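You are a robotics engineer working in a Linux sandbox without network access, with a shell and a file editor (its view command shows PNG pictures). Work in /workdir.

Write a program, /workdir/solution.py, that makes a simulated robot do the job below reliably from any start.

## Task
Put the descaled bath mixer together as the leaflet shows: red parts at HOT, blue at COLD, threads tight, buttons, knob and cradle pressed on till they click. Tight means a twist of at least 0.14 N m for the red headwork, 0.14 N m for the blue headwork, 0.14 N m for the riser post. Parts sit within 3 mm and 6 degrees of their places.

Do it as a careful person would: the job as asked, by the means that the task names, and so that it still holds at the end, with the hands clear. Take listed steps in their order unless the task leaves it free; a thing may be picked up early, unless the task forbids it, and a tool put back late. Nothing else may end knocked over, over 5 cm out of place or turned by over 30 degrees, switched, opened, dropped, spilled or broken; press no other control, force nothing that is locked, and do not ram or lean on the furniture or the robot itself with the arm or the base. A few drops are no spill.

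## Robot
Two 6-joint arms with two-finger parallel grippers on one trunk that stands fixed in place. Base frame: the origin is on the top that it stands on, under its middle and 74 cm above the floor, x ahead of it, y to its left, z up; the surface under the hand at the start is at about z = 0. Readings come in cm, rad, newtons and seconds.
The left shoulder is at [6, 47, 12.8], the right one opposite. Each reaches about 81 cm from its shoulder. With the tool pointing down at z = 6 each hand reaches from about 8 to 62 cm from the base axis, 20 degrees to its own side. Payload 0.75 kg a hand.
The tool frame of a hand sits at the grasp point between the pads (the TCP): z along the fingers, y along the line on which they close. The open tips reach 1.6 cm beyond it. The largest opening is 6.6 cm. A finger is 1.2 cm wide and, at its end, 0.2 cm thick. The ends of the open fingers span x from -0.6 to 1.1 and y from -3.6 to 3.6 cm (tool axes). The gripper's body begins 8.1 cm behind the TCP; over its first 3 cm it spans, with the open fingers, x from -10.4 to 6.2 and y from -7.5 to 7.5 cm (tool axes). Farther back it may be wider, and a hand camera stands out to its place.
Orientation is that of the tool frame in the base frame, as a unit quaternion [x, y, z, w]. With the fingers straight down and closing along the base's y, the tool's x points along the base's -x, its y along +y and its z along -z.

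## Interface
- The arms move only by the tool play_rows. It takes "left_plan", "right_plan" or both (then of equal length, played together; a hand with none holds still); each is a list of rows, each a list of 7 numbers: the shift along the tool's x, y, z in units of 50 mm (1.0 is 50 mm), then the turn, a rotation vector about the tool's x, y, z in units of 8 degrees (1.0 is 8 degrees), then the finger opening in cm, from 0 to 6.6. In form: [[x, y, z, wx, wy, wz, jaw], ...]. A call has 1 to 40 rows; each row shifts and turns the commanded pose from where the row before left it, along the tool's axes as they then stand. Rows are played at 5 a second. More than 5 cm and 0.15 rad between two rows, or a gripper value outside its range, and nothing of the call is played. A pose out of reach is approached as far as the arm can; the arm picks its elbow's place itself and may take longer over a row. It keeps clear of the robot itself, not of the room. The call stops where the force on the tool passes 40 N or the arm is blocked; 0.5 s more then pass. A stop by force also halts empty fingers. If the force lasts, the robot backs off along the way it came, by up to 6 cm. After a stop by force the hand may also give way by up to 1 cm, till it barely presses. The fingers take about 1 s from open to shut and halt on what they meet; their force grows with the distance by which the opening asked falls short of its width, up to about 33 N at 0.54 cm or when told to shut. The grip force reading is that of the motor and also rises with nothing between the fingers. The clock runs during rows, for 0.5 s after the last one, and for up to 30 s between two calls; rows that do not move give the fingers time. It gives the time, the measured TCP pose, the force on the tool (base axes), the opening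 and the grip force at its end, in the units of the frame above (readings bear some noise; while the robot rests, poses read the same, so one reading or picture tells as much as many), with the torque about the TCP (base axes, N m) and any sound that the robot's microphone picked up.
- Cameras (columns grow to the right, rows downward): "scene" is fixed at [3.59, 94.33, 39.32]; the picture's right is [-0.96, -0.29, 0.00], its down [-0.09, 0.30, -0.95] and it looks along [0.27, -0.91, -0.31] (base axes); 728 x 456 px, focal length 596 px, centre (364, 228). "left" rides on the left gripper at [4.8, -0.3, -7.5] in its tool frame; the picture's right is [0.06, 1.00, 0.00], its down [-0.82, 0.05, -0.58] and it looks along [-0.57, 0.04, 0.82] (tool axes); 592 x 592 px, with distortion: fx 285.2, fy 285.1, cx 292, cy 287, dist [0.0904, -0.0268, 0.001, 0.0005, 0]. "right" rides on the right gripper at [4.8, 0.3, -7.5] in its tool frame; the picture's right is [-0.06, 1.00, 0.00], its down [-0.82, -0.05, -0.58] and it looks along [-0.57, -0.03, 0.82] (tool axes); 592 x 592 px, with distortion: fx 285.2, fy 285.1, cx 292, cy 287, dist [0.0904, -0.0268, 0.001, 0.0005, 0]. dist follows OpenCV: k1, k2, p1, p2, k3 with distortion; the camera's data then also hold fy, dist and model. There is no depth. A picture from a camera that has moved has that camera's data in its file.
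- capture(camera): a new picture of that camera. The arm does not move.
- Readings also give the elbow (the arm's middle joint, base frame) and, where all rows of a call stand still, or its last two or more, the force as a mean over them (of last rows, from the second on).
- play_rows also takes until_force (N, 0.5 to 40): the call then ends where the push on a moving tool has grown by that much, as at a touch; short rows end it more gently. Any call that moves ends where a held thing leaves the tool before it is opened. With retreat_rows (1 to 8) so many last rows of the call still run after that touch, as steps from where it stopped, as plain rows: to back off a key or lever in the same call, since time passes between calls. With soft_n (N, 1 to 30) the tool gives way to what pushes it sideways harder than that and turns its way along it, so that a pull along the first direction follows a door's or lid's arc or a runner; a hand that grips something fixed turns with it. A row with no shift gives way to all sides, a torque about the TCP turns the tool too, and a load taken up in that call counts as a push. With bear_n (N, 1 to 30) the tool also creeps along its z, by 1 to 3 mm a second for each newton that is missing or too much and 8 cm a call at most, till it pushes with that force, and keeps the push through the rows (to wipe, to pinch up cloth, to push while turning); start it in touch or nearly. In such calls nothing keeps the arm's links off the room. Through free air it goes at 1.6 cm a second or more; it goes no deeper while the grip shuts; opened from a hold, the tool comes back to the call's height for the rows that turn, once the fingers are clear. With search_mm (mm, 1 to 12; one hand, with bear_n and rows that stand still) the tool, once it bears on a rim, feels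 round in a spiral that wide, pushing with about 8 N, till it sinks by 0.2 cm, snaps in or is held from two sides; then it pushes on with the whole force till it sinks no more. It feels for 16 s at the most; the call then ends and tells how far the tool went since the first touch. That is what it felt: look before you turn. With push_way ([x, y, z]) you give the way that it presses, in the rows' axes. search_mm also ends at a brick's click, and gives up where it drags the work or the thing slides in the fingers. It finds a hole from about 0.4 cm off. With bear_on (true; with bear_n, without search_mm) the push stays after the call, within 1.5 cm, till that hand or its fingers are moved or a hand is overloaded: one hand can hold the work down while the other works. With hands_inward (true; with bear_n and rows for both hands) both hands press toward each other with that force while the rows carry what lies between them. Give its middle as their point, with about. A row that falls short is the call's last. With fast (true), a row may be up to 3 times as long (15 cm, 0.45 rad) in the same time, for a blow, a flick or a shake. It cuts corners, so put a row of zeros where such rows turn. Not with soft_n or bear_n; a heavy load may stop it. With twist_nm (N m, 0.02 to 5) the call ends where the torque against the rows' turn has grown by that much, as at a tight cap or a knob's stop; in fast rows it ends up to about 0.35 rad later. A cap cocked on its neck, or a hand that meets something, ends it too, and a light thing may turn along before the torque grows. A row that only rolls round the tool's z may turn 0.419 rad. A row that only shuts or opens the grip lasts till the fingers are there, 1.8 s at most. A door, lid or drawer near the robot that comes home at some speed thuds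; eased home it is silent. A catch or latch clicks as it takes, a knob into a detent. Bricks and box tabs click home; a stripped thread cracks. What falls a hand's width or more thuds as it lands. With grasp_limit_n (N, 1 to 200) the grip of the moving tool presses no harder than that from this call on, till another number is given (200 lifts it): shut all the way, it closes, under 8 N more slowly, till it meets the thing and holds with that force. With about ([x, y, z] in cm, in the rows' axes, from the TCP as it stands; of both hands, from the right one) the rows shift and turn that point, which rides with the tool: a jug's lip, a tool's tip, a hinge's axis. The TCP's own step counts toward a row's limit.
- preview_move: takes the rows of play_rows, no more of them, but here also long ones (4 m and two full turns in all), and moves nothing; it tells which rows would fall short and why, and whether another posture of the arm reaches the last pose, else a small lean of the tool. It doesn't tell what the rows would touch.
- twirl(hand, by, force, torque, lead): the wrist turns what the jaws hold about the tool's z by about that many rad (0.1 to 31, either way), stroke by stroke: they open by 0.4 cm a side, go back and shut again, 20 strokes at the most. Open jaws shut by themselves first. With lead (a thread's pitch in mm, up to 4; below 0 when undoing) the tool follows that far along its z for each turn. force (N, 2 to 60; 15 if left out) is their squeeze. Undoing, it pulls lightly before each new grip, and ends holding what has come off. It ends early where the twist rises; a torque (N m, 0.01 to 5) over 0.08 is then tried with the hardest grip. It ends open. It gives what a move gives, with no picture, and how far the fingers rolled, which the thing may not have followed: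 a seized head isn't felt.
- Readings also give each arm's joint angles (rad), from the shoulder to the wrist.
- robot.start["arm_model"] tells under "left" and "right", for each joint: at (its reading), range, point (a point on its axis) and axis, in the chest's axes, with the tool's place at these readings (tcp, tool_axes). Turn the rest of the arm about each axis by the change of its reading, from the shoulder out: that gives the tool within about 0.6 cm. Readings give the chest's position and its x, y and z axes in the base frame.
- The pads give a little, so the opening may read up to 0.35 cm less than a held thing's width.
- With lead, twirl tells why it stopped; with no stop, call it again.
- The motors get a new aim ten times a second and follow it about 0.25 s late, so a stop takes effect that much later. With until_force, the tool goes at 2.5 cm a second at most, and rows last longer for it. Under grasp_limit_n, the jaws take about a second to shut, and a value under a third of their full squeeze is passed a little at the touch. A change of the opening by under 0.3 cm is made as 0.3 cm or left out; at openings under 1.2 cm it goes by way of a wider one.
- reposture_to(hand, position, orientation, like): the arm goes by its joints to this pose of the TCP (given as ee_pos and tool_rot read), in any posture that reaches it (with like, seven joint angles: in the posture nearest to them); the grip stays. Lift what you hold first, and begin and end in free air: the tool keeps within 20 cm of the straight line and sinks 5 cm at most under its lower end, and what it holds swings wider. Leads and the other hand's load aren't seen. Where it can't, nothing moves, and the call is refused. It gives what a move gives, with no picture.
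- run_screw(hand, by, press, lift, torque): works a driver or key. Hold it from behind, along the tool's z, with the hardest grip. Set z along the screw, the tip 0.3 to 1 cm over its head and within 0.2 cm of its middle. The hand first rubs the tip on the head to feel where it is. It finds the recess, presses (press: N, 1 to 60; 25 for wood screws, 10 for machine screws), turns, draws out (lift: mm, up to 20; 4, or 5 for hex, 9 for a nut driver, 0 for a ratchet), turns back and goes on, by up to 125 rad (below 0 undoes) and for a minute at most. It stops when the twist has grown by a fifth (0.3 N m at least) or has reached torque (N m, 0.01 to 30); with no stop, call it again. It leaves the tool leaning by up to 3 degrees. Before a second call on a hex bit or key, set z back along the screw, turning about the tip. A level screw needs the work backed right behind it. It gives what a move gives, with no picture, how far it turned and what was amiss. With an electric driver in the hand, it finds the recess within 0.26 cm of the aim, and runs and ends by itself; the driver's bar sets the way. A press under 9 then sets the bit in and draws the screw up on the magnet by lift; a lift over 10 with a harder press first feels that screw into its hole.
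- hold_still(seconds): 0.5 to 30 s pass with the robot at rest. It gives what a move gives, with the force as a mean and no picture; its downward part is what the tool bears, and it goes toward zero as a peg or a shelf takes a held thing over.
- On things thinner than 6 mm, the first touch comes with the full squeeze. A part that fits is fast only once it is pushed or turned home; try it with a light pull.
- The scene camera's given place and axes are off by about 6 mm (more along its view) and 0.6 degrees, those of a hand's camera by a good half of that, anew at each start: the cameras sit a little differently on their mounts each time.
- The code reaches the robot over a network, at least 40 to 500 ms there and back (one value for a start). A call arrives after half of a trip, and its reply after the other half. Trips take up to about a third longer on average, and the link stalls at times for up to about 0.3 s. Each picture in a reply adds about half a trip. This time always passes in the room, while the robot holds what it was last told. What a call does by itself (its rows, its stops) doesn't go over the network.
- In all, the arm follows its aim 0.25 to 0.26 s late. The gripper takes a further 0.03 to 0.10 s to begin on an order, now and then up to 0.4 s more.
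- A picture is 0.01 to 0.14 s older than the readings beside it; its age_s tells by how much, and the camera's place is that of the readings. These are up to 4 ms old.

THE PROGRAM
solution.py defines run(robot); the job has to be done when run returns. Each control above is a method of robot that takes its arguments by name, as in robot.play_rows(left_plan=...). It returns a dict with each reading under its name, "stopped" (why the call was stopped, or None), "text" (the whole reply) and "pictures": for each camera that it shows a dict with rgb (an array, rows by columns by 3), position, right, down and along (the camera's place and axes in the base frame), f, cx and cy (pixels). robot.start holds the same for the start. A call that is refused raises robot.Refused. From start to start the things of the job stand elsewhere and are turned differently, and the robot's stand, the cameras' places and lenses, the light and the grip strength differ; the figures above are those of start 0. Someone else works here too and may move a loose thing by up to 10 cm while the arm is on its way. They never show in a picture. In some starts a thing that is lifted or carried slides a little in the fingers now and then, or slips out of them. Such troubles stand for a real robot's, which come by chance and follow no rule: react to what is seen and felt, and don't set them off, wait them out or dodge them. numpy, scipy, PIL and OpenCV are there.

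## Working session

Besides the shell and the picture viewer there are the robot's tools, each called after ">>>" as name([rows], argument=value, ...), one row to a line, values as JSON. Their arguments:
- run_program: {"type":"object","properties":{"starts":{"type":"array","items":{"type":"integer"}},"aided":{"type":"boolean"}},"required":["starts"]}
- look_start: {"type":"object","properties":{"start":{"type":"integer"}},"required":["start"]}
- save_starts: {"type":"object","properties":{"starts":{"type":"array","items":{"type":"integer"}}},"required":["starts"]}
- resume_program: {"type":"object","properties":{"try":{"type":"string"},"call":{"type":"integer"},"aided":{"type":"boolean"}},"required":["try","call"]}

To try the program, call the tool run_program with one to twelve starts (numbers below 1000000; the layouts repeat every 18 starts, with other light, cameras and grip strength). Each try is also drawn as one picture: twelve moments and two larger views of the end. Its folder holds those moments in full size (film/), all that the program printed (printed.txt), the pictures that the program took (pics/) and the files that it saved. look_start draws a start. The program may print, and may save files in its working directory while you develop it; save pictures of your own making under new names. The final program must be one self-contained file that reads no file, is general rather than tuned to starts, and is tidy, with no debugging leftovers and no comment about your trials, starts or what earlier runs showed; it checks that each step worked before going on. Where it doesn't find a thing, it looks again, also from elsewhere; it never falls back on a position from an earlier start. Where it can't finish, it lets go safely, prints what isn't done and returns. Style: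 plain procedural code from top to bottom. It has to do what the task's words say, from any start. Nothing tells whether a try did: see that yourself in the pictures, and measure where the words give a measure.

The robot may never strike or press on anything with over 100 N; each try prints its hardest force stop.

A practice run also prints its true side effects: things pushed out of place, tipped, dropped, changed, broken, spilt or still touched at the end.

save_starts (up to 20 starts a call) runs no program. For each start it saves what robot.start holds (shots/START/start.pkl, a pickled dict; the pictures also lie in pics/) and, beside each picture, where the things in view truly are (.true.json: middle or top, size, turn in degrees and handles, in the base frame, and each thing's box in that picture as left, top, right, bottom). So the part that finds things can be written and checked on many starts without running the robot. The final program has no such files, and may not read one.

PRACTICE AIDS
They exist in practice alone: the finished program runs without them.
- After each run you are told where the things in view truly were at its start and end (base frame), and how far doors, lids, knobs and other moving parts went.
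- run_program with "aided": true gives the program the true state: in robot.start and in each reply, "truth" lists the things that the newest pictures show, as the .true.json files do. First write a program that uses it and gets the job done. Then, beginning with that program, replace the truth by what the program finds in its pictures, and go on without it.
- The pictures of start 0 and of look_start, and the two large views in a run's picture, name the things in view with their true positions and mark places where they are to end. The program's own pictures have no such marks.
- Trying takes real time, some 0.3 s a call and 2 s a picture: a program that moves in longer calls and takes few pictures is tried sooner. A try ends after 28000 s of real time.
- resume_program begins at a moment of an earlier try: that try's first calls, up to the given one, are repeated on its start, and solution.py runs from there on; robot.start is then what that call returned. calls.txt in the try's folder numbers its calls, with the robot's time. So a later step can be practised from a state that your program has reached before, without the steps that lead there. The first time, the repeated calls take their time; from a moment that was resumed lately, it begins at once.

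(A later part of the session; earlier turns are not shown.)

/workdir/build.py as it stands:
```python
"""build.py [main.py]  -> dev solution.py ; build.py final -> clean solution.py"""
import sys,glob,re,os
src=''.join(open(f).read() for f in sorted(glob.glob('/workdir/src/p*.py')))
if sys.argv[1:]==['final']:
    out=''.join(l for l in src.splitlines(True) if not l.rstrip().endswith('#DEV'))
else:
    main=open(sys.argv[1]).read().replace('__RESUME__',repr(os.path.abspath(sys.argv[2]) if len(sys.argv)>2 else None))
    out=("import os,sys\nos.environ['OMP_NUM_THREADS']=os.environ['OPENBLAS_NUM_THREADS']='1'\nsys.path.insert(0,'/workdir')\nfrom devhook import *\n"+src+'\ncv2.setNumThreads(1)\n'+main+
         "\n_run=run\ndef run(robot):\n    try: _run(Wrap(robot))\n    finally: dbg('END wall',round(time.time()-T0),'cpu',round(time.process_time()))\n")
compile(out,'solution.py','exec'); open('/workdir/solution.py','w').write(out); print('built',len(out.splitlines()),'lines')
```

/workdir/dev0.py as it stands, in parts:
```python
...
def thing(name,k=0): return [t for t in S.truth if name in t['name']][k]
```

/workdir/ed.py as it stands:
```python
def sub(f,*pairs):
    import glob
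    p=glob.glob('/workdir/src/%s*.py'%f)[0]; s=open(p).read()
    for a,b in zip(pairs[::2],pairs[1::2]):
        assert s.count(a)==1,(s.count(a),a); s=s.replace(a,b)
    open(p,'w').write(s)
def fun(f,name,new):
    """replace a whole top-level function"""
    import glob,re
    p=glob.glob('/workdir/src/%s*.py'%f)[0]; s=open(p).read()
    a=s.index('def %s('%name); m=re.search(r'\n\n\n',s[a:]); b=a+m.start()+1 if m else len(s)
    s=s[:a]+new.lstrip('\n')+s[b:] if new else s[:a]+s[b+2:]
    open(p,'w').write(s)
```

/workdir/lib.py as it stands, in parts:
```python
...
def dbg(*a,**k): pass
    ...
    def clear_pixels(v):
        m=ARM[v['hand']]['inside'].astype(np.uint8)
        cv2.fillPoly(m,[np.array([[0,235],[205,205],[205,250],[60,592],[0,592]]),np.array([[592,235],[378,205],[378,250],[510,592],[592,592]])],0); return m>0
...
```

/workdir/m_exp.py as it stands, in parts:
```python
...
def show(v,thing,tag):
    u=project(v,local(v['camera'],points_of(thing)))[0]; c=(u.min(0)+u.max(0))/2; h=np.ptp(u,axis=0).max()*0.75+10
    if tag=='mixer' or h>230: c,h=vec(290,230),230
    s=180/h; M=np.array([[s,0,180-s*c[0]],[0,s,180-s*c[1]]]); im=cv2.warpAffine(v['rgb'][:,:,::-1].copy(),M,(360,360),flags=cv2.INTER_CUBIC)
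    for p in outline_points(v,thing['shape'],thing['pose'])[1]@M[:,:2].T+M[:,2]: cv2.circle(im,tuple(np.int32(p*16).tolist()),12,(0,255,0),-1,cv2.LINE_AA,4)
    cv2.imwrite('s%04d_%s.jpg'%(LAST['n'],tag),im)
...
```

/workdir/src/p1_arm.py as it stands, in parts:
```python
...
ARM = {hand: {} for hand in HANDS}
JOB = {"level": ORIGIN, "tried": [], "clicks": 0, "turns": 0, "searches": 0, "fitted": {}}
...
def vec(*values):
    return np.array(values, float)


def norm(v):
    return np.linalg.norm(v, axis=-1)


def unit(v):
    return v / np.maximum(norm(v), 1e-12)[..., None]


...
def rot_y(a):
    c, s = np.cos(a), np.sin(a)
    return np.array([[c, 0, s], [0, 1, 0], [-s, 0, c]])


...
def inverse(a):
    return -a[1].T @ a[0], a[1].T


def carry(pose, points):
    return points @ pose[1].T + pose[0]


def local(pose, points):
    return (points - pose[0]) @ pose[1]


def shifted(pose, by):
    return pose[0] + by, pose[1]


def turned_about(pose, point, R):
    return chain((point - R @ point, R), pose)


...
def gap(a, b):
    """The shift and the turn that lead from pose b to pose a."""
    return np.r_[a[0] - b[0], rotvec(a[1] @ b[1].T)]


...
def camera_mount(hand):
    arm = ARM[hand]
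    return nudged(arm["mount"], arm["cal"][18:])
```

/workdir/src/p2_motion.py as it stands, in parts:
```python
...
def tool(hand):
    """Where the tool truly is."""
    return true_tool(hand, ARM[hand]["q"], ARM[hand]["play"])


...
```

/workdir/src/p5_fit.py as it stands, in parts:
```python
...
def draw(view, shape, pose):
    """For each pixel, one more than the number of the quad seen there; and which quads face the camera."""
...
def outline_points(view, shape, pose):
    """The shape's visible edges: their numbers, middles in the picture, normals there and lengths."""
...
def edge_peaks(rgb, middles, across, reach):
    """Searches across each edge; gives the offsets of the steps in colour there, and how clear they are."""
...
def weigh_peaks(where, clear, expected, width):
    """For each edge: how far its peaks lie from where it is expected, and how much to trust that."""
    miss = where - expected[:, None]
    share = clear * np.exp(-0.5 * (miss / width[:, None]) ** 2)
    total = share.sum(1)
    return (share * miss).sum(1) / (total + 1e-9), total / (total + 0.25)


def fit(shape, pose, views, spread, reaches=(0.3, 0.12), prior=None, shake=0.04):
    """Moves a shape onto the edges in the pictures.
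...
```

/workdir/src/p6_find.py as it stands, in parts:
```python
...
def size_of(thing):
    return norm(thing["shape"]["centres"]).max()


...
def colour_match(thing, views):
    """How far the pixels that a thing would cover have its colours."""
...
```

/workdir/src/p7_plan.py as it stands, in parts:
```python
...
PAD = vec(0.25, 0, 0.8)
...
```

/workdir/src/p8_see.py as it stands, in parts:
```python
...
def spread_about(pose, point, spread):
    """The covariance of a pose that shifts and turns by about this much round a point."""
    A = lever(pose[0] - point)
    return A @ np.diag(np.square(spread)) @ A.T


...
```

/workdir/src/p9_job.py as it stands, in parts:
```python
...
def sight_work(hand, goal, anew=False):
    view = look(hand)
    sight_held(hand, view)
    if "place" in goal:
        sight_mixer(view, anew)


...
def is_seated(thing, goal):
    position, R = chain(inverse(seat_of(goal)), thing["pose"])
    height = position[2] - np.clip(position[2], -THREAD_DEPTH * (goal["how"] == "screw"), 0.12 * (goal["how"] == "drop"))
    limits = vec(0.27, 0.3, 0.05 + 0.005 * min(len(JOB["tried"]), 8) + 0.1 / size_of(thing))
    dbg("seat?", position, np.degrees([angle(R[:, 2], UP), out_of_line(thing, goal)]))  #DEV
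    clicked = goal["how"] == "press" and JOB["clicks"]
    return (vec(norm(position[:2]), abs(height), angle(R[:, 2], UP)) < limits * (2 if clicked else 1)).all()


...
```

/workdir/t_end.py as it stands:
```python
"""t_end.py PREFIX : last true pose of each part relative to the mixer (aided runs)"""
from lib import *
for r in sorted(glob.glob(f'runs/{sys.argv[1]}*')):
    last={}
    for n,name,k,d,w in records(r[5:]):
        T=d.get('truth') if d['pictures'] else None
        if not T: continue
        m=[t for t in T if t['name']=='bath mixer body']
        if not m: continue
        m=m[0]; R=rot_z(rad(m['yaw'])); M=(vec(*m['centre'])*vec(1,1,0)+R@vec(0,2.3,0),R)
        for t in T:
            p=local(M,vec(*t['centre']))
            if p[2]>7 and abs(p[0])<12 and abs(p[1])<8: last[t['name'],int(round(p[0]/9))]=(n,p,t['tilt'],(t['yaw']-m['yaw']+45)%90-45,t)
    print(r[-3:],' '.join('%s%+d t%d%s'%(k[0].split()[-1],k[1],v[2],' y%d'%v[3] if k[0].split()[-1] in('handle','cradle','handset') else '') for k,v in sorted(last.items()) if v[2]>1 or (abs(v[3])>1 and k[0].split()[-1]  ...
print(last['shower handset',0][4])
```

```bash
cd /workdir; cat src/p1_arm.py src/p2_motion.py
```

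```text
"""Puts the bath mixer together with two arms and their hand cameras.

Lengths are in cm and angles in rad.  A pose is a pair (position, rotation matrix).
"""
from functools import lru_cache
from itertools import product

import cv2
import numpy as np
from scipy.linalg import block_diag
from scipy.spatial import cKDTree
from scipy.spatial.transform import Rotation

HANDS = ("left", "right")
OPEN = 6.6
UP = np.array([0.0, 0.0, 1.0])
EYE = np.eye(3)
DOWN = np.diag([-1.0, 1.0, -1.0])
ORIGIN = (np.zeros(3), EYE)
ARM = {hand: {} for hand in HANDS}
JOB = {"level": ORIGIN, "tried": [], "clicks": 0, "turns": 0, "searches": 0, "fitted": {}}


class Setback(Exception):
    """Something did not go as planned; the step goes on from how things then stand."""


# ---------------------------------------------------------------- geometry

def vec(*values):
    return np.array(values, float)


def norm(v):
    return np.linalg.norm(v, axis=-1)


def unit(v):
    return v / np.maximum(norm(v), 1e-12)[..., None]


def rot_x(a):
    c, s = np.cos(a), np.sin(a)
    return np.array([[1, 0, 0], [0, c, -s], [0, s, c]])


def rot_y(a):
    c, s = np.cos(a), np.sin(a)
    return np.array([[c, 0, s], [0, 1, 0], [-s, 0, c]])


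def rot_z(a):
    c, s = np.cos(a), np.sin(a)
    return np.array([[c, -s, 0], [s, c, 0], [0, 0, 1]])


def rot(v):
    return cv2.Rodrigues(np.array(v, float))[0]


def rotvec(R):
    return Rotation.from_matrix(R).as_rotvec()


def swing(a, b):
    """The shortest rotation that takes direction a to direction b."""
    axis = np.cross(a, b)
    if norm(axis) < 1e-9:
        return EYE if a @ b > 0 else rot(np.pi * unit(np.cross(a, vec(0.6, 0.7, 0.4))))
    return rot(unit(axis) * np.arctan2(norm(axis), a @ b))


def levelled(R):
    return swing(R[:, 2], UP) @ R


def angle(a, b):
    return np.arctan2(norm(np.cross(a, b)), a @ b)


def chain(a, b):
    return a[0] + a[1] @ b[0], a[1] @ b[1]


def inverse(a):
    return -a[1].T @ a[0], a[1].T


def carry(pose, points):
    return points @ pose[1].T + pose[0]


def local(pose, points):
    return (points - pose[0]) @ pose[1]


def shifted(pose, by):
    return pose[0] + by, pose[1]


def turned_about(pose, point, R):
    return chain((point - R @ point, R), pose)


def nudged(pose, step):
    return pose[0] + step[:3], rot(step[3:]) @ pose[1]


def gap(a, b):
    """The shift and the turn that lead from pose b to pose a."""
    return np.r_[a[0] - b[0], rotvec(a[1] @ b[1].T)]


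def lever(r):
    """Maps a shift and a turn about some point to those about a point r away from it."""
    A = np.eye(6)
    A[:3, 3:] = np.cross(EYE, r).T
    return A


# ---------------------------------------------------------------- the arms' kinematics

def read_arm_model(start):
    for hand in HANDS:
        model = start["arm_model"][hand]
        used = [j for j in range(7) if any(model["axis"][j])]
        frame, points, signs = ORIGIN, [], []
        for j, way in zip(used, (2, 1, 1, 2, 1, 2)):
            point, axis = vec(*model["point"][j]), unit(vec(*model["axis"][j]))
            points.append(carry(frame, point))
            signs.append(np.sign(frame[1][way] @ axis))
            back = rot(-axis * model["at"][j])
            frame = chain(frame, (point - back @ point, back))
        limits = np.array(model["range"])[used]
        ARM[hand].update(
            shoulder=vec(*start["chest position"]) + points[1], upper=(points[2] - points[1]) * vec(1, 0, 1),
            fore=norm(points[4] - points[2]), hand=norm(carry(frame, vec(*model["tcp"])) - points[4]),
            used=used, signs=vec(*signs), low=limits[:, 0], high=limits[:, 1],
            cal=np.zeros(24), play=np.zeros(6), finger_shift=np.zeros(3))


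def links(hand, q):
    """The tool's pose, and each joint's axis and a point on it."""
    arm = ARM[hand]
    waist = rot_z(q[0])
    elbow = arm["shoulder"] + waist @ rot_y(q[1]) @ arm["upper"]
    fore = waist @ rot_y(q[1] + q[2]) @ rot_z(q[3])
    wrist = elbow + arm["fore"] * fore[:, 2]
    R = fore @ rot_y(q[4]) @ rot_z(q[5])
    axes = np.array([UP, waist[:, 1], waist[:, 1], fore[:, 2], fore[:, 1], R[:, 2]])
    points = np.array([arm["shoulder"], arm["shoulder"], elbow, wrist, wrist, wrist])
    return (wrist + arm["hand"] * R[:, 2], R), axes, points


def forward(hand, q):
    return links(hand, q)[0]


def jacobian(hand, q, point=None):
    pose, axes, points = links(hand, q)
    return np.vstack([np.cross(axes, (pose[0] if point is None else point) - points).T, axes.T])


def solve(hand, pose):
    """The joint angles for a tool pose, elbow up; None when it is too far."""
    arm = ARM[hand]
    w = pose[0] - arm["hand"] * pose[1][:, 2] - arm["shoulder"]
    upper, fore = norm(arm["upper"]), arm["fore"]
    c = (w @ w - upper ** 2 - fore ** 2) / (2 * upper * fore)
    if abs(c) > 1:
        return None
    bend, crank = np.arccos(c), np.arctan2(arm["upper"][0], arm["upper"][2])
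    waist = np.arctan2(w[1], w[0])
    lift = np.arctan2(np.hypot(w[0], w[1]), w[2]) - np.arctan2(fore * np.sin(bend), upper + fore * c)
    M = (rot_z(waist) @ rot_y(lift + bend)).T @ pose[1]
    return vec(waist, lift - crank, bend + crank, np.arctan2(M[1, 2], M[0, 2]),
               np.arccos(np.clip(M[2, 2], -1, 1)), np.arctan2(M[2, 1], -M[2, 0]))


def weight_torques(hand, q):
    """Roughly what the arm's own weight loads each joint with, in N m."""
    pose, axes, points = links(hand, q)
    spots = np.array([0.3 * points[1] + 0.7 * points[2], 0.65 * points[2] + 0.35 * points[3],
                      0.15 * points[2] + 0.85 * points[3], carry(pose, vec(0, 0, -15)), carry(pose, vec(-1, 0, -10))])
    kilos = np.triu(np.ones((6, 5)), -1) * vec(0.8, 0.3, 0.4, 0.1, 0.6)
    moments = kilos @ spots - kilos.sum(1)[:, None] * points
    return 0.0981 * (moments[:, 0] * axes[:, 1] - moments[:, 1] * axes[:, 0])


def joint_error(hand, q, play):
    """How far the joints truly are from their readings: offset, sag under weight, and backlash."""
    cal = ARM[hand]["cal"]
    return cal[:6] + cal[6:12] * weight_torques(hand, q) + cal[12:18] * play


def true_tool(hand, q, play):
    return chain(JOB["level"], forward(hand, q + joint_error(hand, q, play)))


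def camera_mount(hand):
    arm = ARM[hand]
    return nudged(arm["mount"], arm["cal"][18:])


# ---------------------------------------------------------------- moving the arms
# The joints are soft and have friction: a joint only follows once its command is a band's width
# ahead of it.  "lag" is how far each command is ahead, and every move makes up for it.

STIFFNESS = vec(43, 265, 227, 10.4, 37, 10.4)


def friction(hand, q):
    """The middle and the half width of the band by which each command may lead its joint."""
    load = weight_torques(hand, q)
    return (vec(0, -2.9 * load[1], 0, 22 * load[3], 5 * load[4], 0) / 1000,
            vec(1.7, 8.5 + 1.7 * abs(load[1]), 5.5, 1.8, 3.0, 3.5) / 1000)


def take_readings(reply):
    for hand in HANDS:
        arm = ARM[hand]
        q = solve(hand, read_pose(hand, reply))
        joints = vec(*reply[hand + "_joint angles"])[arm["used"]] * arm["signs"]
        q = joints if q is None or abs(q - joints).max() > 0.02 else q
        arm["play"] = np.clip(arm["play"] + (q - arm.get("q", q)) / 0.003, -1, 1)
        arm.update(q=q, opening=reply[hand + "_opening"], force=vec(*reply[hand + "_ft_force"]),
                   torque=vec(*reply[hand + "_torque"]))
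    JOB["clicks"] += any(sound in str(reply.get("heard")) for sound in ("snap", "click"))
    reply.get("heard") and dbg("HEARD", reply["heard"])  #DEV


def tool(hand):
    """Where the tool truly is."""
    return true_tool(hand, ARM[hand]["q"], ARM[hand]["play"])


def joints_for(hand, pose):
    """The joint readings at which the tool truly is at this pose."""
    q = solve(hand, chain(inverse(JOB["level"]), pose))
    if q is None:
        return None
    return q - joint_error(hand, q - ARM[hand]["cal"][:6], ARM[hand]["play"])


def send(hand, aims, jaw=None, **options):
    """Plays a row for each commanded set of joint angles."""
    arm = ARM[hand]
    arm["jaw"] = arm["jaw"] if jaw is None else float(np.clip(jaw, 0, OPEN))
    last = commanded(hand)
    pose, rows = forward(hand, last), []
    for aim in aims:
        whole = gap(forward(hand, aim), pose)
        count = int(max(norm(whole[:3]) / 4.0, norm(whole[3:]) / 0.125)) + 1
        if abs(aim - last)[:5].max() < 1e-9:
            count = int(abs(aim - last)[5] / 0.3) + 1
        for k in range(1, count + 1):
            new = forward(hand, last + (aim - last) * k / count)
            step = chain(inverse(pose), new)
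            rows.append([*map(float, np.r_[step[0] / 5, np.degrees(rotvec(step[1])) / 8]), arm["jaw"]])
            pose = new
        last = aim
    for k in range(0, len(rows), 40):
        try:
            reply = JOB["robot"].play_rows(**{hand + "_plan": rows[k:k + 40]}, **options)
        except JOB["robot"].Refused as refusal:
            raise Setback(f"a move was refused: {refusal}")
        take_readings(reply)
        arm["lag"] = np.zeros(6) if reply["stopped"] else last - arm["q"] - friction(hand, arm["q"])[0]
        reply["stopped"] and dbg("stopped", reply["stopped"])  #DEV
        if reply["stopped"] and options:
            return False
        if reply["stopped"] or arm["held"] and arm["opening"] < arm["squeezed"] / 2:
            raise Setback(reply["stopped"] or "the part slipped out")
    return True


def follow(hand, path, jaw=None, rest=1, free=True):
    """Takes the joints through a list of readings, making up for their friction."""
    arm = ARM[hand]
    at, aims = arm["q"].copy(), []
    side = np.clip(arm["lag"] / friction(hand, at)[1], -1, 1)
    moved = np.zeros(6, bool)
    for q in path:
        moves = abs(q - at) > 0.0006
        side, at, moved = np.where(moves, np.sign(q - at), side), np.where(moves, q, at), moved | moves
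        middle, band = friction(hand, at)
        aims.append(at + middle + side * band)
    start = arm["q"]
    send(hand, aims + aims[-1:] * rest, jaw)
    dbg("follow", hand, np.round(1000 * (arm["q"] - start)), np.round(1000 * (arm["q"] - at), 1), level=2)  #DEV
    if free:
        went = moved & (abs(arm["q"] - start) > 0.0012) | (abs(arm["lag"]) > band) & (abs(arm["lag"]) < band + 0.02)
        arm["lag"] = np.where(went, np.where(moved, side, np.sign(arm["lag"])) * band, arm["lag"])


def joint_line(hand, start, end):
    count = 1
    while True:
        path = [start + (end - start) * k / count for k in range(count + 1)]
        poses = [forward(hand, q) for q in path]
        steps = np.array([gap(a, b) for a, b in zip(poses, poses[1:])])
        over = max(norm(steps[:, :3]).max() / 3.2, norm(steps[:, 3:]).max() / 0.11)
        if over <= 1:
            return path[1:]
        count = max(count + 1, int(count * over))


def straight_line(hand, start, end, step=1.5):
    """Joint readings along a straight line between two true poses; None where it leaves the arm's reach."""
    whole = gap(end, start)
    count = int(max(norm(whole[:3]) / step, norm(whole[3:]) / 0.08)) + 1
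    path = [joints_for(hand, nudged(start, whole * k / count)) for k in range(1, count + 1)]
    return None if any(q is None for q in path) else path


def commanded(hand):
    return ARM[hand]["q"] + friction(hand, ARM[hand]["q"])[0] + ARM[hand]["lag"]


def slide(hand, pose, step=1.0, **manner):
    """Moves the tool straight to a pose; tells by how much it misses it."""
    path = straight_line(hand, tool(hand), pose, step)
    if path is None:
        raise Setback("a pose is out of reach")
    follow(hand, path, **manner)
    return tool(hand)[0] - pose[0]


def rise(hand, height):
    """Lifts the tool straight up, or from the shoulder where the arm does not reach that far."""
    q = ARM[hand]["q"]
    for straight in (height, height / 2, height / 4, 0):
        pose = shifted(tool(hand), straight * UP) if ARM[hand]["held"] else backed_off(tool(hand), straight)
        if strain(hand, pose) < np.inf or not straight:
            path = straight_line(hand, tool(hand), pose) or [q]
            swung = joint_line(hand, path[-1], path[-1] - vec(0, (height - straight) / 45, 0, 0, 0, 0))
            return follow(hand, path + swung)


def push(hand, force, point):
    """Leans on what the tool touches at a point, by leading the joints as far as that force bends them."""
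    q = ARM[hand]["q"]
    middle, band = friction(hand, q)
    torques = jacobian(hand, q, point + forward(hand, q)[0] - tool(hand)[0])[:3].T @ force / 100
    start, end = commanded(hand), q + middle + torques / STIFFNESS + band / 2 * np.tanh(torques / STIFFNESS / band)
    send(hand, [start + (end - start) * min(k / 4, 1) for k in range(1, 7)])


def relax(hand):
    """Takes the load off what the tool touches."""
    send(hand, [commanded(hand) - ARM[hand]["lag"]])


def set_jaw(hand, opening):
    send(hand, [commanded(hand)] * 2, opening)


def look(hand):
    reply = JOB["robot"].capture(camera=hand)
    view = make_view(hand, reply["pictures"][hand], ARM[hand]["opening"])
    stash("view", tag="look" if THINGS else "survey", hand=hand, q=view["q"], play=view["play"], jaw=view["jaw"], grip=ARM[hand].get("grip"), held=ARM[hand]["held"] and ARM[hand]["held"]["kind"], things=[(t["kind"], t["pose"]) for t in THINGS], cal={h: ARM[h]["cal"] for h in HANDS}, level=JOB["level"])  #DEV
    return view


def begin(robot):
    JOB["robot"] = robot
    read_arm_model(robot.start)
    take_readings(robot.start)
    for hand in HANDS:
        read_camera(hand, robot.start)
        ARM[hand].update(lag=np.zeros(6), jaw=min(OPEN, ARM[hand]["opening"]), held=None)


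def camera_at(hand, place, yaw, lean=0.0, side=0.0):
    """The tool pose with the camera at a place, looking toward yaw, leaning up and sideways."""
    R = rot_z(yaw) @ rot_y(-lean) @ rot_x(side) @ DOWN
    return place - R @ ARM[hand]["mount"][0], R
```

```bash
cd /workdir; cat > e4.py <<'EOF'
from ed import *
fun('p8','sight_held','''
def outline_support(view, shape, pose):
    """How much of a shape's outline shows in a picture, and how much of it is found; edges that coincide count once."""
    _, middles, across, lengths = outline_points(view, shape, pose)
    if len(middles) < 8:
        return 0.0, 0.0
    peaks, apart = edge_peaks(view["rgb"], middles, across, 4), middles[:, None] - middles
    abreast = abs((apart[..., ::-1] * vec(1, -1) * across[:, None]).sum(-1)) <= np.maximum(lengths[:, None], lengths) / 2
    close = np.exp(-0.5 * ((apart * across[:, None]).sum(-1) / 2.5) ** 2)
    worth = np.minimum(lengths, 8) / 8 / (abreast * close).sum(1)
    trust = np.mean([weigh_peaks(*peaks, 0 * lengths, np.full(len(lengths), width))[1] for width in (0.7, 1.2)], 0)
    return worth.sum(), worth @ trust


def sight_held(hand, view):
    """Fits the held part to a picture, in the tool's frame, and blanks it out there.  It may have slid or swung."""
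    arm = ARM[hand]
    inside = dict(view, clear=clear_pixels(view), camera=camera_mount(hand))
    shape, pose = arm["held"]["shape"], inverse(arm["grip"])

    def slid(shift, turn, spread, reaches):
        start = shifted(turned_about(pose, PAD, rot_y(turn)), shift)
        return fit(shape, start, [inside], spread_about(start, PAD, spread), reaches)[0]

    def merit(seen):
        shown, found = outline_support(inside, shape, seen)
        change = min(norm(carry(seen, local(pose, PAD)) - PAD) / 0.5 + abs(gap(seen, pose)[4]) / 0.3, 2)
        doubt = (0.03 * (seen is not fits[0]) + 0.035 * change) * (1 + 12 / expected)
        return found / max(shown, expected) * colour_match(dict(arm["held"], pose=seen), [inside]) - doubt

    firm, loose = (0.12, 0.03, 0.1, 0.015, 0.06, 0.05), (0.25, 0.03, 0.25, 0.03, 0.15, 0.08)
    shifts, down = vec((0, 0, 0), (0.3, 0, 0), (-0.3, 0, 0), (0, 0, 0.35), (0, 0, -0.35)), unit(-tool(hand)[1][2] * vec(1, 0, 1))
    turns = np.arange(-2, 3) * min(0.2, 0.3 / norm(carry(pose, shape["centres"]) - PAD).max())
    fits = [slid(0, 0, firm, (0.36, 0.15, 0.08))]
    fits += [slid(shift, turn, firm, (0.25, 0.12, 0.08)) for shift, turn in product(shifts, turns)]
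    fits += [slid(shift, turn, loose, (0.6, 0.3, 0.15, 0.08)) for shift, turn in product(2 * shifts, (0, -0.35, 0.35))]
    fits += [slid(drop * down, 0, loose, (0.4, 0.2, 0.08)) for drop in (1.1, 1.6, 2.1, 2.6)]
    expected = max(outline_support(inside, shape, fits[0])[0], 1)
    seen = max(fits, key=merit)
    dbg("held", gap(seen, pose) * vec(10, 10, 10, 57, 57, 57), vec(merit(seen), merit(fits[0]), expected), [k for k, f in enumerate(fits) if f is seen])  #DEV
    show(inside, dict(arm["held"], pose=seen), "held")  #DEV
    arm["grip"] = inverse(seen)
    view["clear"] = inside["clear"] & (draw(inside, shape, seen)[0] == 0)
''')
sub('p9','''    limits = vec(0.27, 0.3, 0.05 + 0.005 * min(len(JOB["tried"]), 8) + 0.1 / size_of(thing))
''','''    tries = min(len(JOB["tried"]), 8)
    limits = vec(0.15 + 0.015 * tries if thing["kind"] == "handset" else 0.27, 0.3, 0.05 + 0.005 * tries + 0.1 / size_of(thing))
''')
EOF
python3 e4.py; grep -h "seat?" runs/016_*/dbg.txt | tail -3; for r in runs/016_*; do echo $r $(grep "seat?" $r/dbg.txt | tail -1); done; python3 t_end.py 016 | cut -c1-250
```

```text
[617 1255s] seat? [-0.02  0.    0.04] [0.51 0.37]
[630 1285s] seat? [ 0.03  0.06 -0.06] [0.9  0.79]
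[674 1382s] seat? [ 0.08 -0.02  0.06] [ 0.26 -0.69]
runs/016_start120 [665 1365s] seat? [0.02 0.01 0.02] [ 0.52 -0.19]
runs/016_start121 [809 1824s] seat? [-0.16 0.04 0.06] [4.23 0.2 ]
runs/016_start122 [676 1244s] seat? [-0.11 -0.04 -0.01] [ 1.89 -0.22]
runs/016_start123 [783 1606s] seat? [-0.14 -0.04 -0.05] [0.69 0.08]
runs/016_start124 [660 1169s] seat? [-0.06 -0.05 0.02] [0.9 0.55]
runs/016_start125 [710 1282s] seat? [-0.02 -0. -0. ] [1.43 0.01]
runs/016_start129 [608 1419s] seat? [ 0.18 -0.05 0.01] [3.37 0.11]
runs/016_start130 [677 1501s] seat? [ 0.25 -0.01 0.03] [ 1.07 -0.38]
runs/016_start131 [670 1297s] seat? [-0.02 0.06 0.01] [0.48 0.07]
runs/016_start133 [626 1362s] seat? [-0.1 -0.04 0.02] [2.71 0.54]
runs/016_start134 [639 1469s] seat? [ 0.03 -0.04 -0.04] [ 1.31 -0.6 ]
runs/016_start135 [674 1382s] seat? [ 0.08 -0.02 0.06] [ 0.26 -0.69]
120  | handset (665, array([-1.42,  0.09, 19.8 ]), 0)
121 handset+0 t4 y0 | handset (809, array([-1.6 , -0.05, 19.8 ]), 4)
122 handle+1 t0 y2 handset+0 t2 y0 | handset (676, array([-1.56,  0.08, 19.8 ]), 2)
123  | handset (783, array([-1.55,  0.05, 19.8 ]), 1)
124  | handset (660, array([-1.55, -0.08, 19.8 ]), 1)
125 handle-1 t0 y2 piston+0 t180 | handset (710, array([-1.46,  0.03, 19.8 ]), 1)
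129 handle+1 t0 y2 handset+0 t4 y0 | handset (608, array([-1.29, -0.02, 19.8 ]), 4)
130  | handset (677, array([-1.18,  0.13, 19.8 ]), 1)
131 handle-1 t0 y2 | handset (670, array([-1.46,  0.  , 19.8 ]), 0)
133 piston+0 t180 cradle+0 t0 y2 handset+0 t3 y1 | handset (626, array([-1.52, -0.  , 19.8 ]), 3)
134  | handset (639, array([-1.46,  0.03, 19.8 ]), 1)
135 handle+1 t0 y-2 | handset (674, array([-1.36,  0.06, 19.8 ]), 1)
{'name': 'shower handset', 'centre': [32.4, 3.7, 19.8], 'size': [19.9, 5.2, 4.7], 'yaw': -85.0, 'tilt': 1, 'foot_top_z': [17.4, 22.2]}
```

```bash
cd /workdir; cat src/p7_plan.py
```

```text
# ---------------------------------------------------------------- planning
# A grip is the pose of the tool in the frame of the part that it holds.
# A goal is a place on the mixer or a pose on the table.

PAD = vec(0.25, 0, 0.8)
TIP = vec(0.33, 0, 1.6)
BACK_OFF = vec(-1.5, 0, -2.5)

# The ways to hold each part: a point between the pads, the part's axis there, its width, the tool's turns round
# that axis (first, step), the least and the most that the tool may lean to it, and how much less good that hold is.
HOLDS = {
    "piston": [(z * UP, UP, 1.6, (0, 15), (0, 110), 0) for z in (2.5, 2.9)],
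    "jumper": [(z * UP, UP, 0.6, (0, 15), (0, 130), 0) for z in (2.0, 2.6)]
    + [(0.3 * UP, UP, 1.8, (0, 15), (40, 130), 0.5), (vec(-0.1, 0, 1.4), EYE[1], 3.1, (166, 180), (70, 110), 3)],
    "headwork": [(1.5 * UP, UP, 2.8, (0, 30), (0, 110), 0), (1.8 * UP, UP, 2.8, (0, 30), (0, 110), 0),
                 (3.1 * UP, UP, 1.84, (0, 15), (0, 90), 1), (4.4 * UP, UP, 0.8, (0, 15), (0, 110), 2)],
    "shroud": [(1.3 * UP, UP, 4.0, (0, 15), (0, 180), 0)],
    "handle": [(1.5 * UP, UP, 2.2, (45, 90), (0, 20), 0)]
    + [(rot_z(k * np.pi / 2) @ vec(1.9, 0, 1.2), rot_z(k * np.pi / 2)[:, 0], 0.9, (0, 180), (30, 150), 5) for k in range(4)],
    "knob": [(1.4 * UP, UP, 2.1, (0, 15), (0, 180), 0)],
    "button": [(z * UP, UP, 2.1, (0, 15), (0, 180), 0) for z in (0.8, 1.1)],
    "riser": [(z * UP, UP, 1.4, (0, 15), (0, 110), 0) for z in (4.4, 6.0)],
    "cradle": [(1.3 * UP, UP, 1.8, (0, 180), (0, 40), 0), (0.8 * UP, UP, 1.8, (0, 30), (50, 180), 1.5)],
    "handset": [(vec(-0.8, 0, 0), EYE[0], 2.2, (0, 10), (50, 130), 0)]}


def box_points(low, high, step):
    axes = [np.linspace(a, b, int((b - a) / step + 0.99) + 1) for a, b in zip(low, high)]
    return np.stack(np.meshgrid(*axes), -1).reshape(-1, 3)


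FINGER = np.vstack([box_points((np.interp(back, (-1.6, 7), (-0.16, -3.2)), np.interp(back, (-1.6, 7), (0, 0.8)), -back),
                               (np.interp(back, (-1.6, 7), (0.83, 2.9)), np.interp(back, (-1.6, 4.4), (0.15, 2.7)), -back),
                               1.3 + 0.3 * back)
                    for back in (-1.6, -1.2, -0.7, -0.1, 0.7, 1.7, 3, 4.4, 6.5)])
PALM = np.vstack([box_points((-4, -7.5, -11.5), (3, 7.5, -8.1), 3.5), box_points((-11.5, -2.2, -13.5), (-5.5, 2.2, -8.3), 3),
                  box_points((4, -1, -10), (6.2, 1, -7.3), 3), box_points((-3.5, -3.5, -23), (3.5, 3.5, -15), 4)])


def cheapest(options):
    return min(options, key=lambda option: option["cost"], default={"cost": np.inf})


def mixer():
    return next(thing for thing in THINGS if thing["kind"] == "mixer")


def all_but(thing):
    return [other for other in THINGS if other is not thing]


def seat_of(goal, spin=0.0):
    if "pose" in goal:
        return goal["pose"][0], goal["pose"][1] @ rot_z(spin)
    return carry(mixer()["pose"], goal["place"]), levelled(mixer()["pose"][1]) @ rot_z(spin)


def spins_of(kind, goal):
    """The turns about its own axis in which a part may be brought to a goal."""
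    count = 24 if goal.get("how") == "screw" else KINDS[kind][1] or 24
    return np.linspace(0, 2 * np.pi, count, endpoint=False)


@lru_cache
def hand_points(opening):
    """Points on the hand, and the distance that each should keep."""
    points = np.vstack([on_finger(FINGER, -1, opening), on_finger(FINGER, 1, opening), PALM])
    return points, np.interp(-points[:, 2], (-1.6, 0, 8), (0.5, 0.6, 2.0))


def laden_points(hand, opening):
    """Points on the hand and on what it holds, and the distance that each should keep."""
    arm, (points, margins) = ARM[hand], hand_points(opening)
    load = carry(inverse(arm["grip"]), arm["held"]["shape"]["centres"][::12]) if arm["held"] else np.zeros((0, 3))
    return np.vstack([points, load]), np.r_[margins, np.full(len(load), 0.6)]


def backed_off(pose, distance):
    """A tool pose moved as nearly upward as it can be without a finger coming nearer to what lies between them."""
    return shifted(pose, distance * unit(UP - pose[1][:, 1] * pose[1][2, 1]))


def room(poses, points, margins, tree):
    """For each pose, the least share of its margin that a point keeps from the things and the ground."""
    placed = np.array([carry(pose, points) for pose in poses])
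    height = placed[..., 2] - ground_height(placed, 0.2)
    distance = tree.query(placed, distance_upper_bound=np.max(margins))[0]
    return np.minimum((np.minimum(distance, 0.35 + np.minimum(height, 3 * height)) / margins).min(1), 1)


def crowding(poses, opening, tree):
    """The cost of how near the hand comes to things at these poses."""
    share = room(poses, *hand_points(opening), tree).min()
    return 6 * (1 - share) + 20 * max(0, 0.55 - share) if share > 0.3 else np.inf


def body_room(hand, q):
    """How far the hand keeps from the robot's mast and from the upper link and the foot of its own arm."""
    shoulder, points = ARM[hand]["shoulder"], carry(forward(hand, q), hand_points(5.0)[0])
    rods = np.array([6 * UP, vec(-15, 0, 39), 30 * (rot_z(q[0]) @ rot_y(q[1]))[:, 2]])
    offsets = points[:, None] - np.array([0 * UP, 6 * UP, shoulder])
    shares = np.clip((offsets * rods).sum(-1) / (rods ** 2).sum(-1), 0, 1)
    from_foot = np.maximum(norm((points - shoulder)[:, :2]) - 11.2, points[:, 2] - 8.6)
    return min((norm(offsets - shares[..., None] * rods) - vec(4.2, 2.5, 5)).min(), from_foot.min())


def strain(hand, pose):
    """How awkward a tool pose is for the arm; infinite where it cannot be held."""
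    arm, q = ARM[hand], joints_for(hand, pose)
    if q is None:
        return np.inf
    bend = q[2] - np.arctan2(arm["upper"][0], arm["upper"][2])
    spare = np.r_[q - arm["low"], arm["high"] - q, q[4] - 0.25, bend - 0.25].min()
    apart = body_room(hand, q) if spare > 0.06 else 0
    if apart < 0.6:
        return np.inf
    stretch = 3 * max(0, 0.7 - bend) + 12 * max(0, 0.55 - bend) + 2 * max(0, 0.7 - q[4])
    return 0.02 / spare + stretch + 0.03 * abs(q[[3, 5]]).sum() + max(0, 2.5 - apart)


def effort(hand, poses):
    """The cost of working at the first of these tool poses by way of the others; what was tried before costs more."""
    position, R = poses[0]
    again = sum(norm(position - at[0]) < 2.5 and np.trace(R.T @ at[1]) > 2.7 for at in JOB["tried"])
    return max(strain(hand, pose) for pose in poses) + 0.8 * angle(R[:, 2], -UP) + 1.5 * again


def grips_of(kind):
    """Yields each grip of a part, with its cost and a key that is the same for grips that differ only by their turn."""
    for number, (point, axis, width, (first, step), (least, most), cost) in enumerate(HOLDS[kind.split()[-1]]):
        leans = [lean for lean in range(-170, 190, 10) if least <= abs(lean) <= most]
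        for shallow, lean, turn in product((0, 0.35), leans, range(first, 360, step)):
            R = swing(UP, axis) @ rot_z(np.radians(turn)) @ rot_y(np.radians(lean)) @ DOWN
            yield {"grip": (point - R @ (PAD + shallow * UP), R), "point": point, "axis": axis, "width": width,
                   "key": (number, shallow, lean), "cost": cost + 3 * shallow}


def alike_poses(thing):
    """The thing's pose, with a round one's y axis level; a piston also the other way round."""
    position, R = thing["pose"]
    if KINDS[thing["kind"]][1] == 0:
        R = rot_z(np.arctan2(R[1, 2], R[0, 2])) @ rot_y(angle(R[:, 2], UP))
    if thing["kind"] == "piston":
        return [(position, R), chain((position, R), (3.2 * UP, rot_y(np.pi)))]
    return [(position, R)]


def pick_options(thing, things):
    """All ways to take a thing where it lies among these things, the best first."""
    tree, options = solid(things), []
    for pose, option in product(alike_poses(thing), grips_of(thing["kind"])):
        at = chain(pose, option["grip"])
        if at[1][2, 2] > -0.6 or abs(at[1][2, 1]) > 0.72:
            continue
        close, hover = [at, backed_off(at, 1.5)], backed_off(at, 5)
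        efforts = {hand: effort(hand, [at, hover]) for hand in HANDS if strain(hand, at) < np.inf}
        if not efforts:
            continue
        cost, spare = crowding(close, option["width"] + 1.5, tree), 1.5
        if cost > 2:
            cost, spare = min((cost, spare), (1.5 + crowding(close, option["width"] + 0.9, tree), 0.9))
        if cost < np.inf:
            cost = max(cost, crowding([hover], OPEN, tree)) + option["cost"] + 1.5 * abs(at[1][2, 1])
            options += [dict(option, cost=cost + efforts[hand], hand=hand, at=at, spare=spare) for hand in efforts]
    return sorted([option for option in options if option["cost"] < np.inf], key=lambda option: option["cost"])


def release_height(goal, spin, grip, width):
    """How far above its seat a part has to be let go, for the fingers to stay over the ground or the mouth of a bore."""
    if goal["how"] not in ("drop", "lay"):
        return 0.0
    points = hand_points(width)[0]
    tips = carry(grip, points[points[:, 2] > -1]) @ seat_of(goal, spin)[1][2]
    return max(goal["mouth"] + 0.4 - tips.min(), 0)


def put_cost(option, goal, spin, tree, limit=np.inf):
    at = chain(seat_of(goal, spin), option["grip"])
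    if carry(at, -10 * UP)[2] < 4 or at[1][2, 2] > 0.4 or abs(at[1][2, 1]) > 0.8:
        return np.inf
    release = release_height(goal, spin, option["grip"], option["width"])
    poses = [shifted(at, release * UP), shifted(at, (goal["clear"] + 0.9) * UP)]
    cost = effort(option["hand"], poses) + release if release < max(goal["mouth"] - 0.4, goal.get("fall", 0.5)) else np.inf
    if cost >= limit:
        return np.inf
    return cost + max(crowding(poses, option["width"] + 1.0, tree), crowding([backed_off(at, 3.5)], OPEN, tree))


def direct_plan(thing, goal, options, limit=np.inf):
    """The best of these ways to hold a thing for bringing it to a goal, with the spin that it has there."""
    tree, spins, known, best = solid(all_but(thing)), spins_of(thing["kind"], goal), set(), {"cost": np.inf}
    for option in options:
        if option["cost"] < limit and (len(spins) <= 6 or (option["hand"], option["key"]) not in known):
            known.add((option["hand"], option["key"]))
            for spin in spins:
                cost = option["cost"] + put_cost(option, goal, spin, tree, limit - option["cost"])
                if cost < limit:
                    best, limit = dict(option, cost=cost, goal=goal, spin=spin), cost
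    return best


def free_spots(thing):
    """Level places with room round them, first those that both hands reach."""
    grid = np.mgrid[14:44:2, -40:41:2, 0:1].reshape(3, -1).T * 1.0
    reach = min(norm(thing["shape"]["centres"][:, :2]).max() + 2.5, 11)
    flat = ground_height(grid, reach - 1.5) == ground_height(grid, 1.5 - reach)
    grid[:, 2] = ground_height(grid)
    others = solid(all_but(thing))
    clear = np.min([others.query(grid + z * UP)[0] for z in (1, 4, 7)], 0)
    far = np.max([norm(grid - ARM[hand]["shoulder"]) for hand in HANDS], 0) - 1.5 * np.minimum(clear, 7)
    spots = []
    for k in np.argsort(far):
        if flat[k] and clear[k] > reach and grid[k, 2] < BOARD_TOP and all(norm(grid[k] - spot) > 7 for spot in spots):
            spots.append(grid[k])
    return spots


def tipping_tilt(shape):
    """The tilt, in degrees, up to which a shape that is let go falls back onto its foot."""
    foot = shape["centres"][shape["centres"][:, 2] < 0.1]
    return np.degrees(np.arctan2(np.ptp(foot[:, 1]) / 2, abs(np.average(shape["centres"][:, 2], weights=shape["areas"]))))


def relay_plan(thing, goal, options, fall=0.5):
    """A way to set a thing down so that it can then be brought to its goal, or at least lies more nearly upright."""
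    (shape, repeats, rests), best = KINDS[thing["kind"]], {"cost": np.inf}
    ways = [(0, 0)] + [(tilt, 0) for tilt in (15, 30) if repeats == 0 and tilt < 0.75 * tipping_tilt(shape)]
    ways += [(tilt, tilt) for tilt in rests if 70 < tilt < 110][:1] + [(tilt, None) for tilt in (25, 50, 75)]
    for (tilt, rest), spot in product(ways, free_spots(thing)[:6]):
        if best["cost"] < (np.inf if rest is None else 7 + rest / 10):
            break
        for yaw in np.arange(0, 6.2 / (1 if tilt else repeats or 8), np.pi / 4):
            laid, lying = [(spot + resting_origin(shape, R), R) for R in (rot_z(yaw) @ rot_x(np.radians(a or 0)) for a in (tilt, rest))]
            halt = {"pose": laid, "how": "lay", "clear": 0.3 + (fall > 1), "mouth": spot[2] - laid[0][2] - 0.1, "fall": fall}
            first = direct_plan(thing, halt, options, best["cost"] - 1)
            if first["cost"] < best["cost"] - 1:
                there, then = dict(thing, pose=lying), 0 if goal is None else 20
                if goal and rest is not None:
                    then = min(then, direct_plan(thing, goal, pick_options(there, all_but(thing) + [there]))["cost"])
                best = cheapest([best, dict(first, cost=first["cost"] + then + 1)])
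    return best


def best_plan(thing, goal, options):
    plan = direct_plan(thing, goal, options) if goal else {"cost": np.inf}
    return cheapest([plan, relay_plan(thing, goal, options)]) if plan["cost"] > 5 and options else plan


def second_plans(hand, goal):
    """Yields plans for a part in the hand whose first plan has failed, in the order in which they are wanted."""
    arm = ARM[hand]
    thing, options = arm["held"], [dict(arm["plan"], grip=arm["grip"], cost=0)]
    back = {"pose": thing["pose"], "how": "lay", "clear": 1.5, "mouth": -np.inf}
    if arm["misses"] > 1:
        yield direct_plan(thing, back, options) if thing["kind"] == "handset" else relay_plan(thing, goal, options)
    yield best_plan(thing, goal, options)
    if thing["kind"] != "handset":
        yield relay_plan(thing, goal, options, 2.0)
    yield direct_plan(thing, back, options)


def clearing_plan(thing, goal):
    """A way to move a loose neighbour that keeps the hand from a thing."""
    loose = [other for other in all_but(thing) if other["kind"].split()[-1] in HOLDS]
    apart = [cKDTree(points_of(other)).query(points_of(thing))[0].min() for other in loose]
    for other in [loose[k] for k in np.argsort(apart)[:3] if apart[k] < 8]:
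        if best_plan(thing, goal, pick_options(thing, all_but(other)))["cost"] < 12:
            plan = best_plan(other, None, pick_options(other, THINGS))
            if plan["cost"] < 8:
                return dict(plan, thing=other)
    return {"cost": np.inf}


def plan_fetch(things, goal):
    """Which thing to take up next and how, on the way to having one of these at the goal."""
    options = [pick_options(thing, THINGS) for thing in things]
    plan = cheapest(dict(direct_plan(thing, goal, ways), thing=thing) for thing, ways in zip(things, options))
    if plan["cost"] > 5:
        plan = cheapest(dict(best_plan(thing, goal, ways), thing=thing) for thing, ways in zip(things, options))
    if plan["cost"] > 13:
        plan = cheapest([plan] + [clearing_plan(thing, goal) for thing in things])
    return plan


def lifted(hand, q, steps):
    """Joint readings with the hand raised by some steps: from the shoulder, or up and outward where it is near that."""
    pose = forward(hand, q)
    out = (pose[0] - ARM[hand]["shoulder"]) * vec(1, 1, 0)
    moved_out = solve(hand, shifted(pose, steps * 2.5 * (UP + unit(out)))) if norm(out) < 28 else None
    return q - vec(0, 0.08 * steps, 0, 0, 0, 0) if moved_out is None or abs(moved_out - q).max() > 1.2 else moved_out


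def travel(hand, pose, jaw=None):
    """Takes the tool to a pose, lifting the arm as far as the way needs."""
    arm, start, goal = ARM[hand], ARM[hand]["q"], joints_for(hand, pose)
    if goal is None:
        raise Setback("a pose is out of reach")
    points, margins = laden_points(hand, arm["opening"] if jaw is None else jaw)
    tree, ends, best = solid(all_but(arm["held"])), (tool(hand), pose), {"cost": np.inf}
    for up, down in sorted(product(range(7), range(7)), key=sum):
        corners = [start, lifted(hand, start, up), lifted(hand, goal, down), goal]
        legs = [joint_line(hand, a, b) for a, b in zip(corners, corners[1:])]
        path = np.array([start] + sum(legs, []))
        path = np.vstack([path[1:-1], (path[1:] + path[:-1]) / 2])
        poses = [true_tool(hand, q, arm["play"]) for q in path]
        away = np.array([min(norm(on[0] - end[0]) + 3 * norm(norm(on[1] - end[1])) for end in ends) for on in poses])
        share = room(poses, points, margins + np.minimum(0.3 * away, 1.5)[:, None], tree)[away > 1]
        share = min(share.min(initial=1), min(body_room(hand, q) / min(1 + far, 3) for q, far in zip(path, away)))
        best = cheapest([best, {"cost": 0.03 * (up + down) + 4 * (1 - share), "legs": legs}])
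        if best["cost"] <= 0.03 * (up + down + 1):
            break
    dbg("travel", hand, best["cost"], level=1 if best["cost"] > 1.5 else 2)  #DEV
    follow(hand, sum([leg + leg[-1:] for leg in best["legs"] if abs(leg[-1] - start).max() > 1e-6], []) or [goal], jaw)


def park(hand):
    """Takes a hand to its own side, out of the other's way."""
    pose = vec(22, 46 * np.sign(ARM[hand]["shoulder"][1]), 24), DOWN
    if abs(joints_for(hand, pose) - ARM[hand]["q"]).max() < 0.2:
        return
    if THINGS:
        travel(hand, pose)
    else:
        follow(hand, joint_line(hand, ARM[hand]["q"], joints_for(hand, pose)))


def work_with(hand):
    park(HANDS[1 - HANDS.index(hand)])
```

```bash
cd /workdir; python3 build.py final; python3 -m pyflakes solution.py 2>&1 | head -20; awk 'length>130{c++} END{print c, "lines >130"}' solution.py; awk 'length>120{c++} END{print c, "lines >120"}' solution.py; awk 'length>130{print FNR": "$0}' solution.py; grep -n "dbg\|show(\|tell(\|stash\|snapshot\|RESUME\|DEV\|open(" solution.py
```

```text
built 2289 lines
python3.13: No module named pyflakes
1 lines >130
47 lines >120
1504:             laid, lying = [(spot + resting_origin(shape, R), R) for R in (rot_z(yaw) @ rot_x(np.radians(a or 0)) for a in (tilt, rest))]
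```

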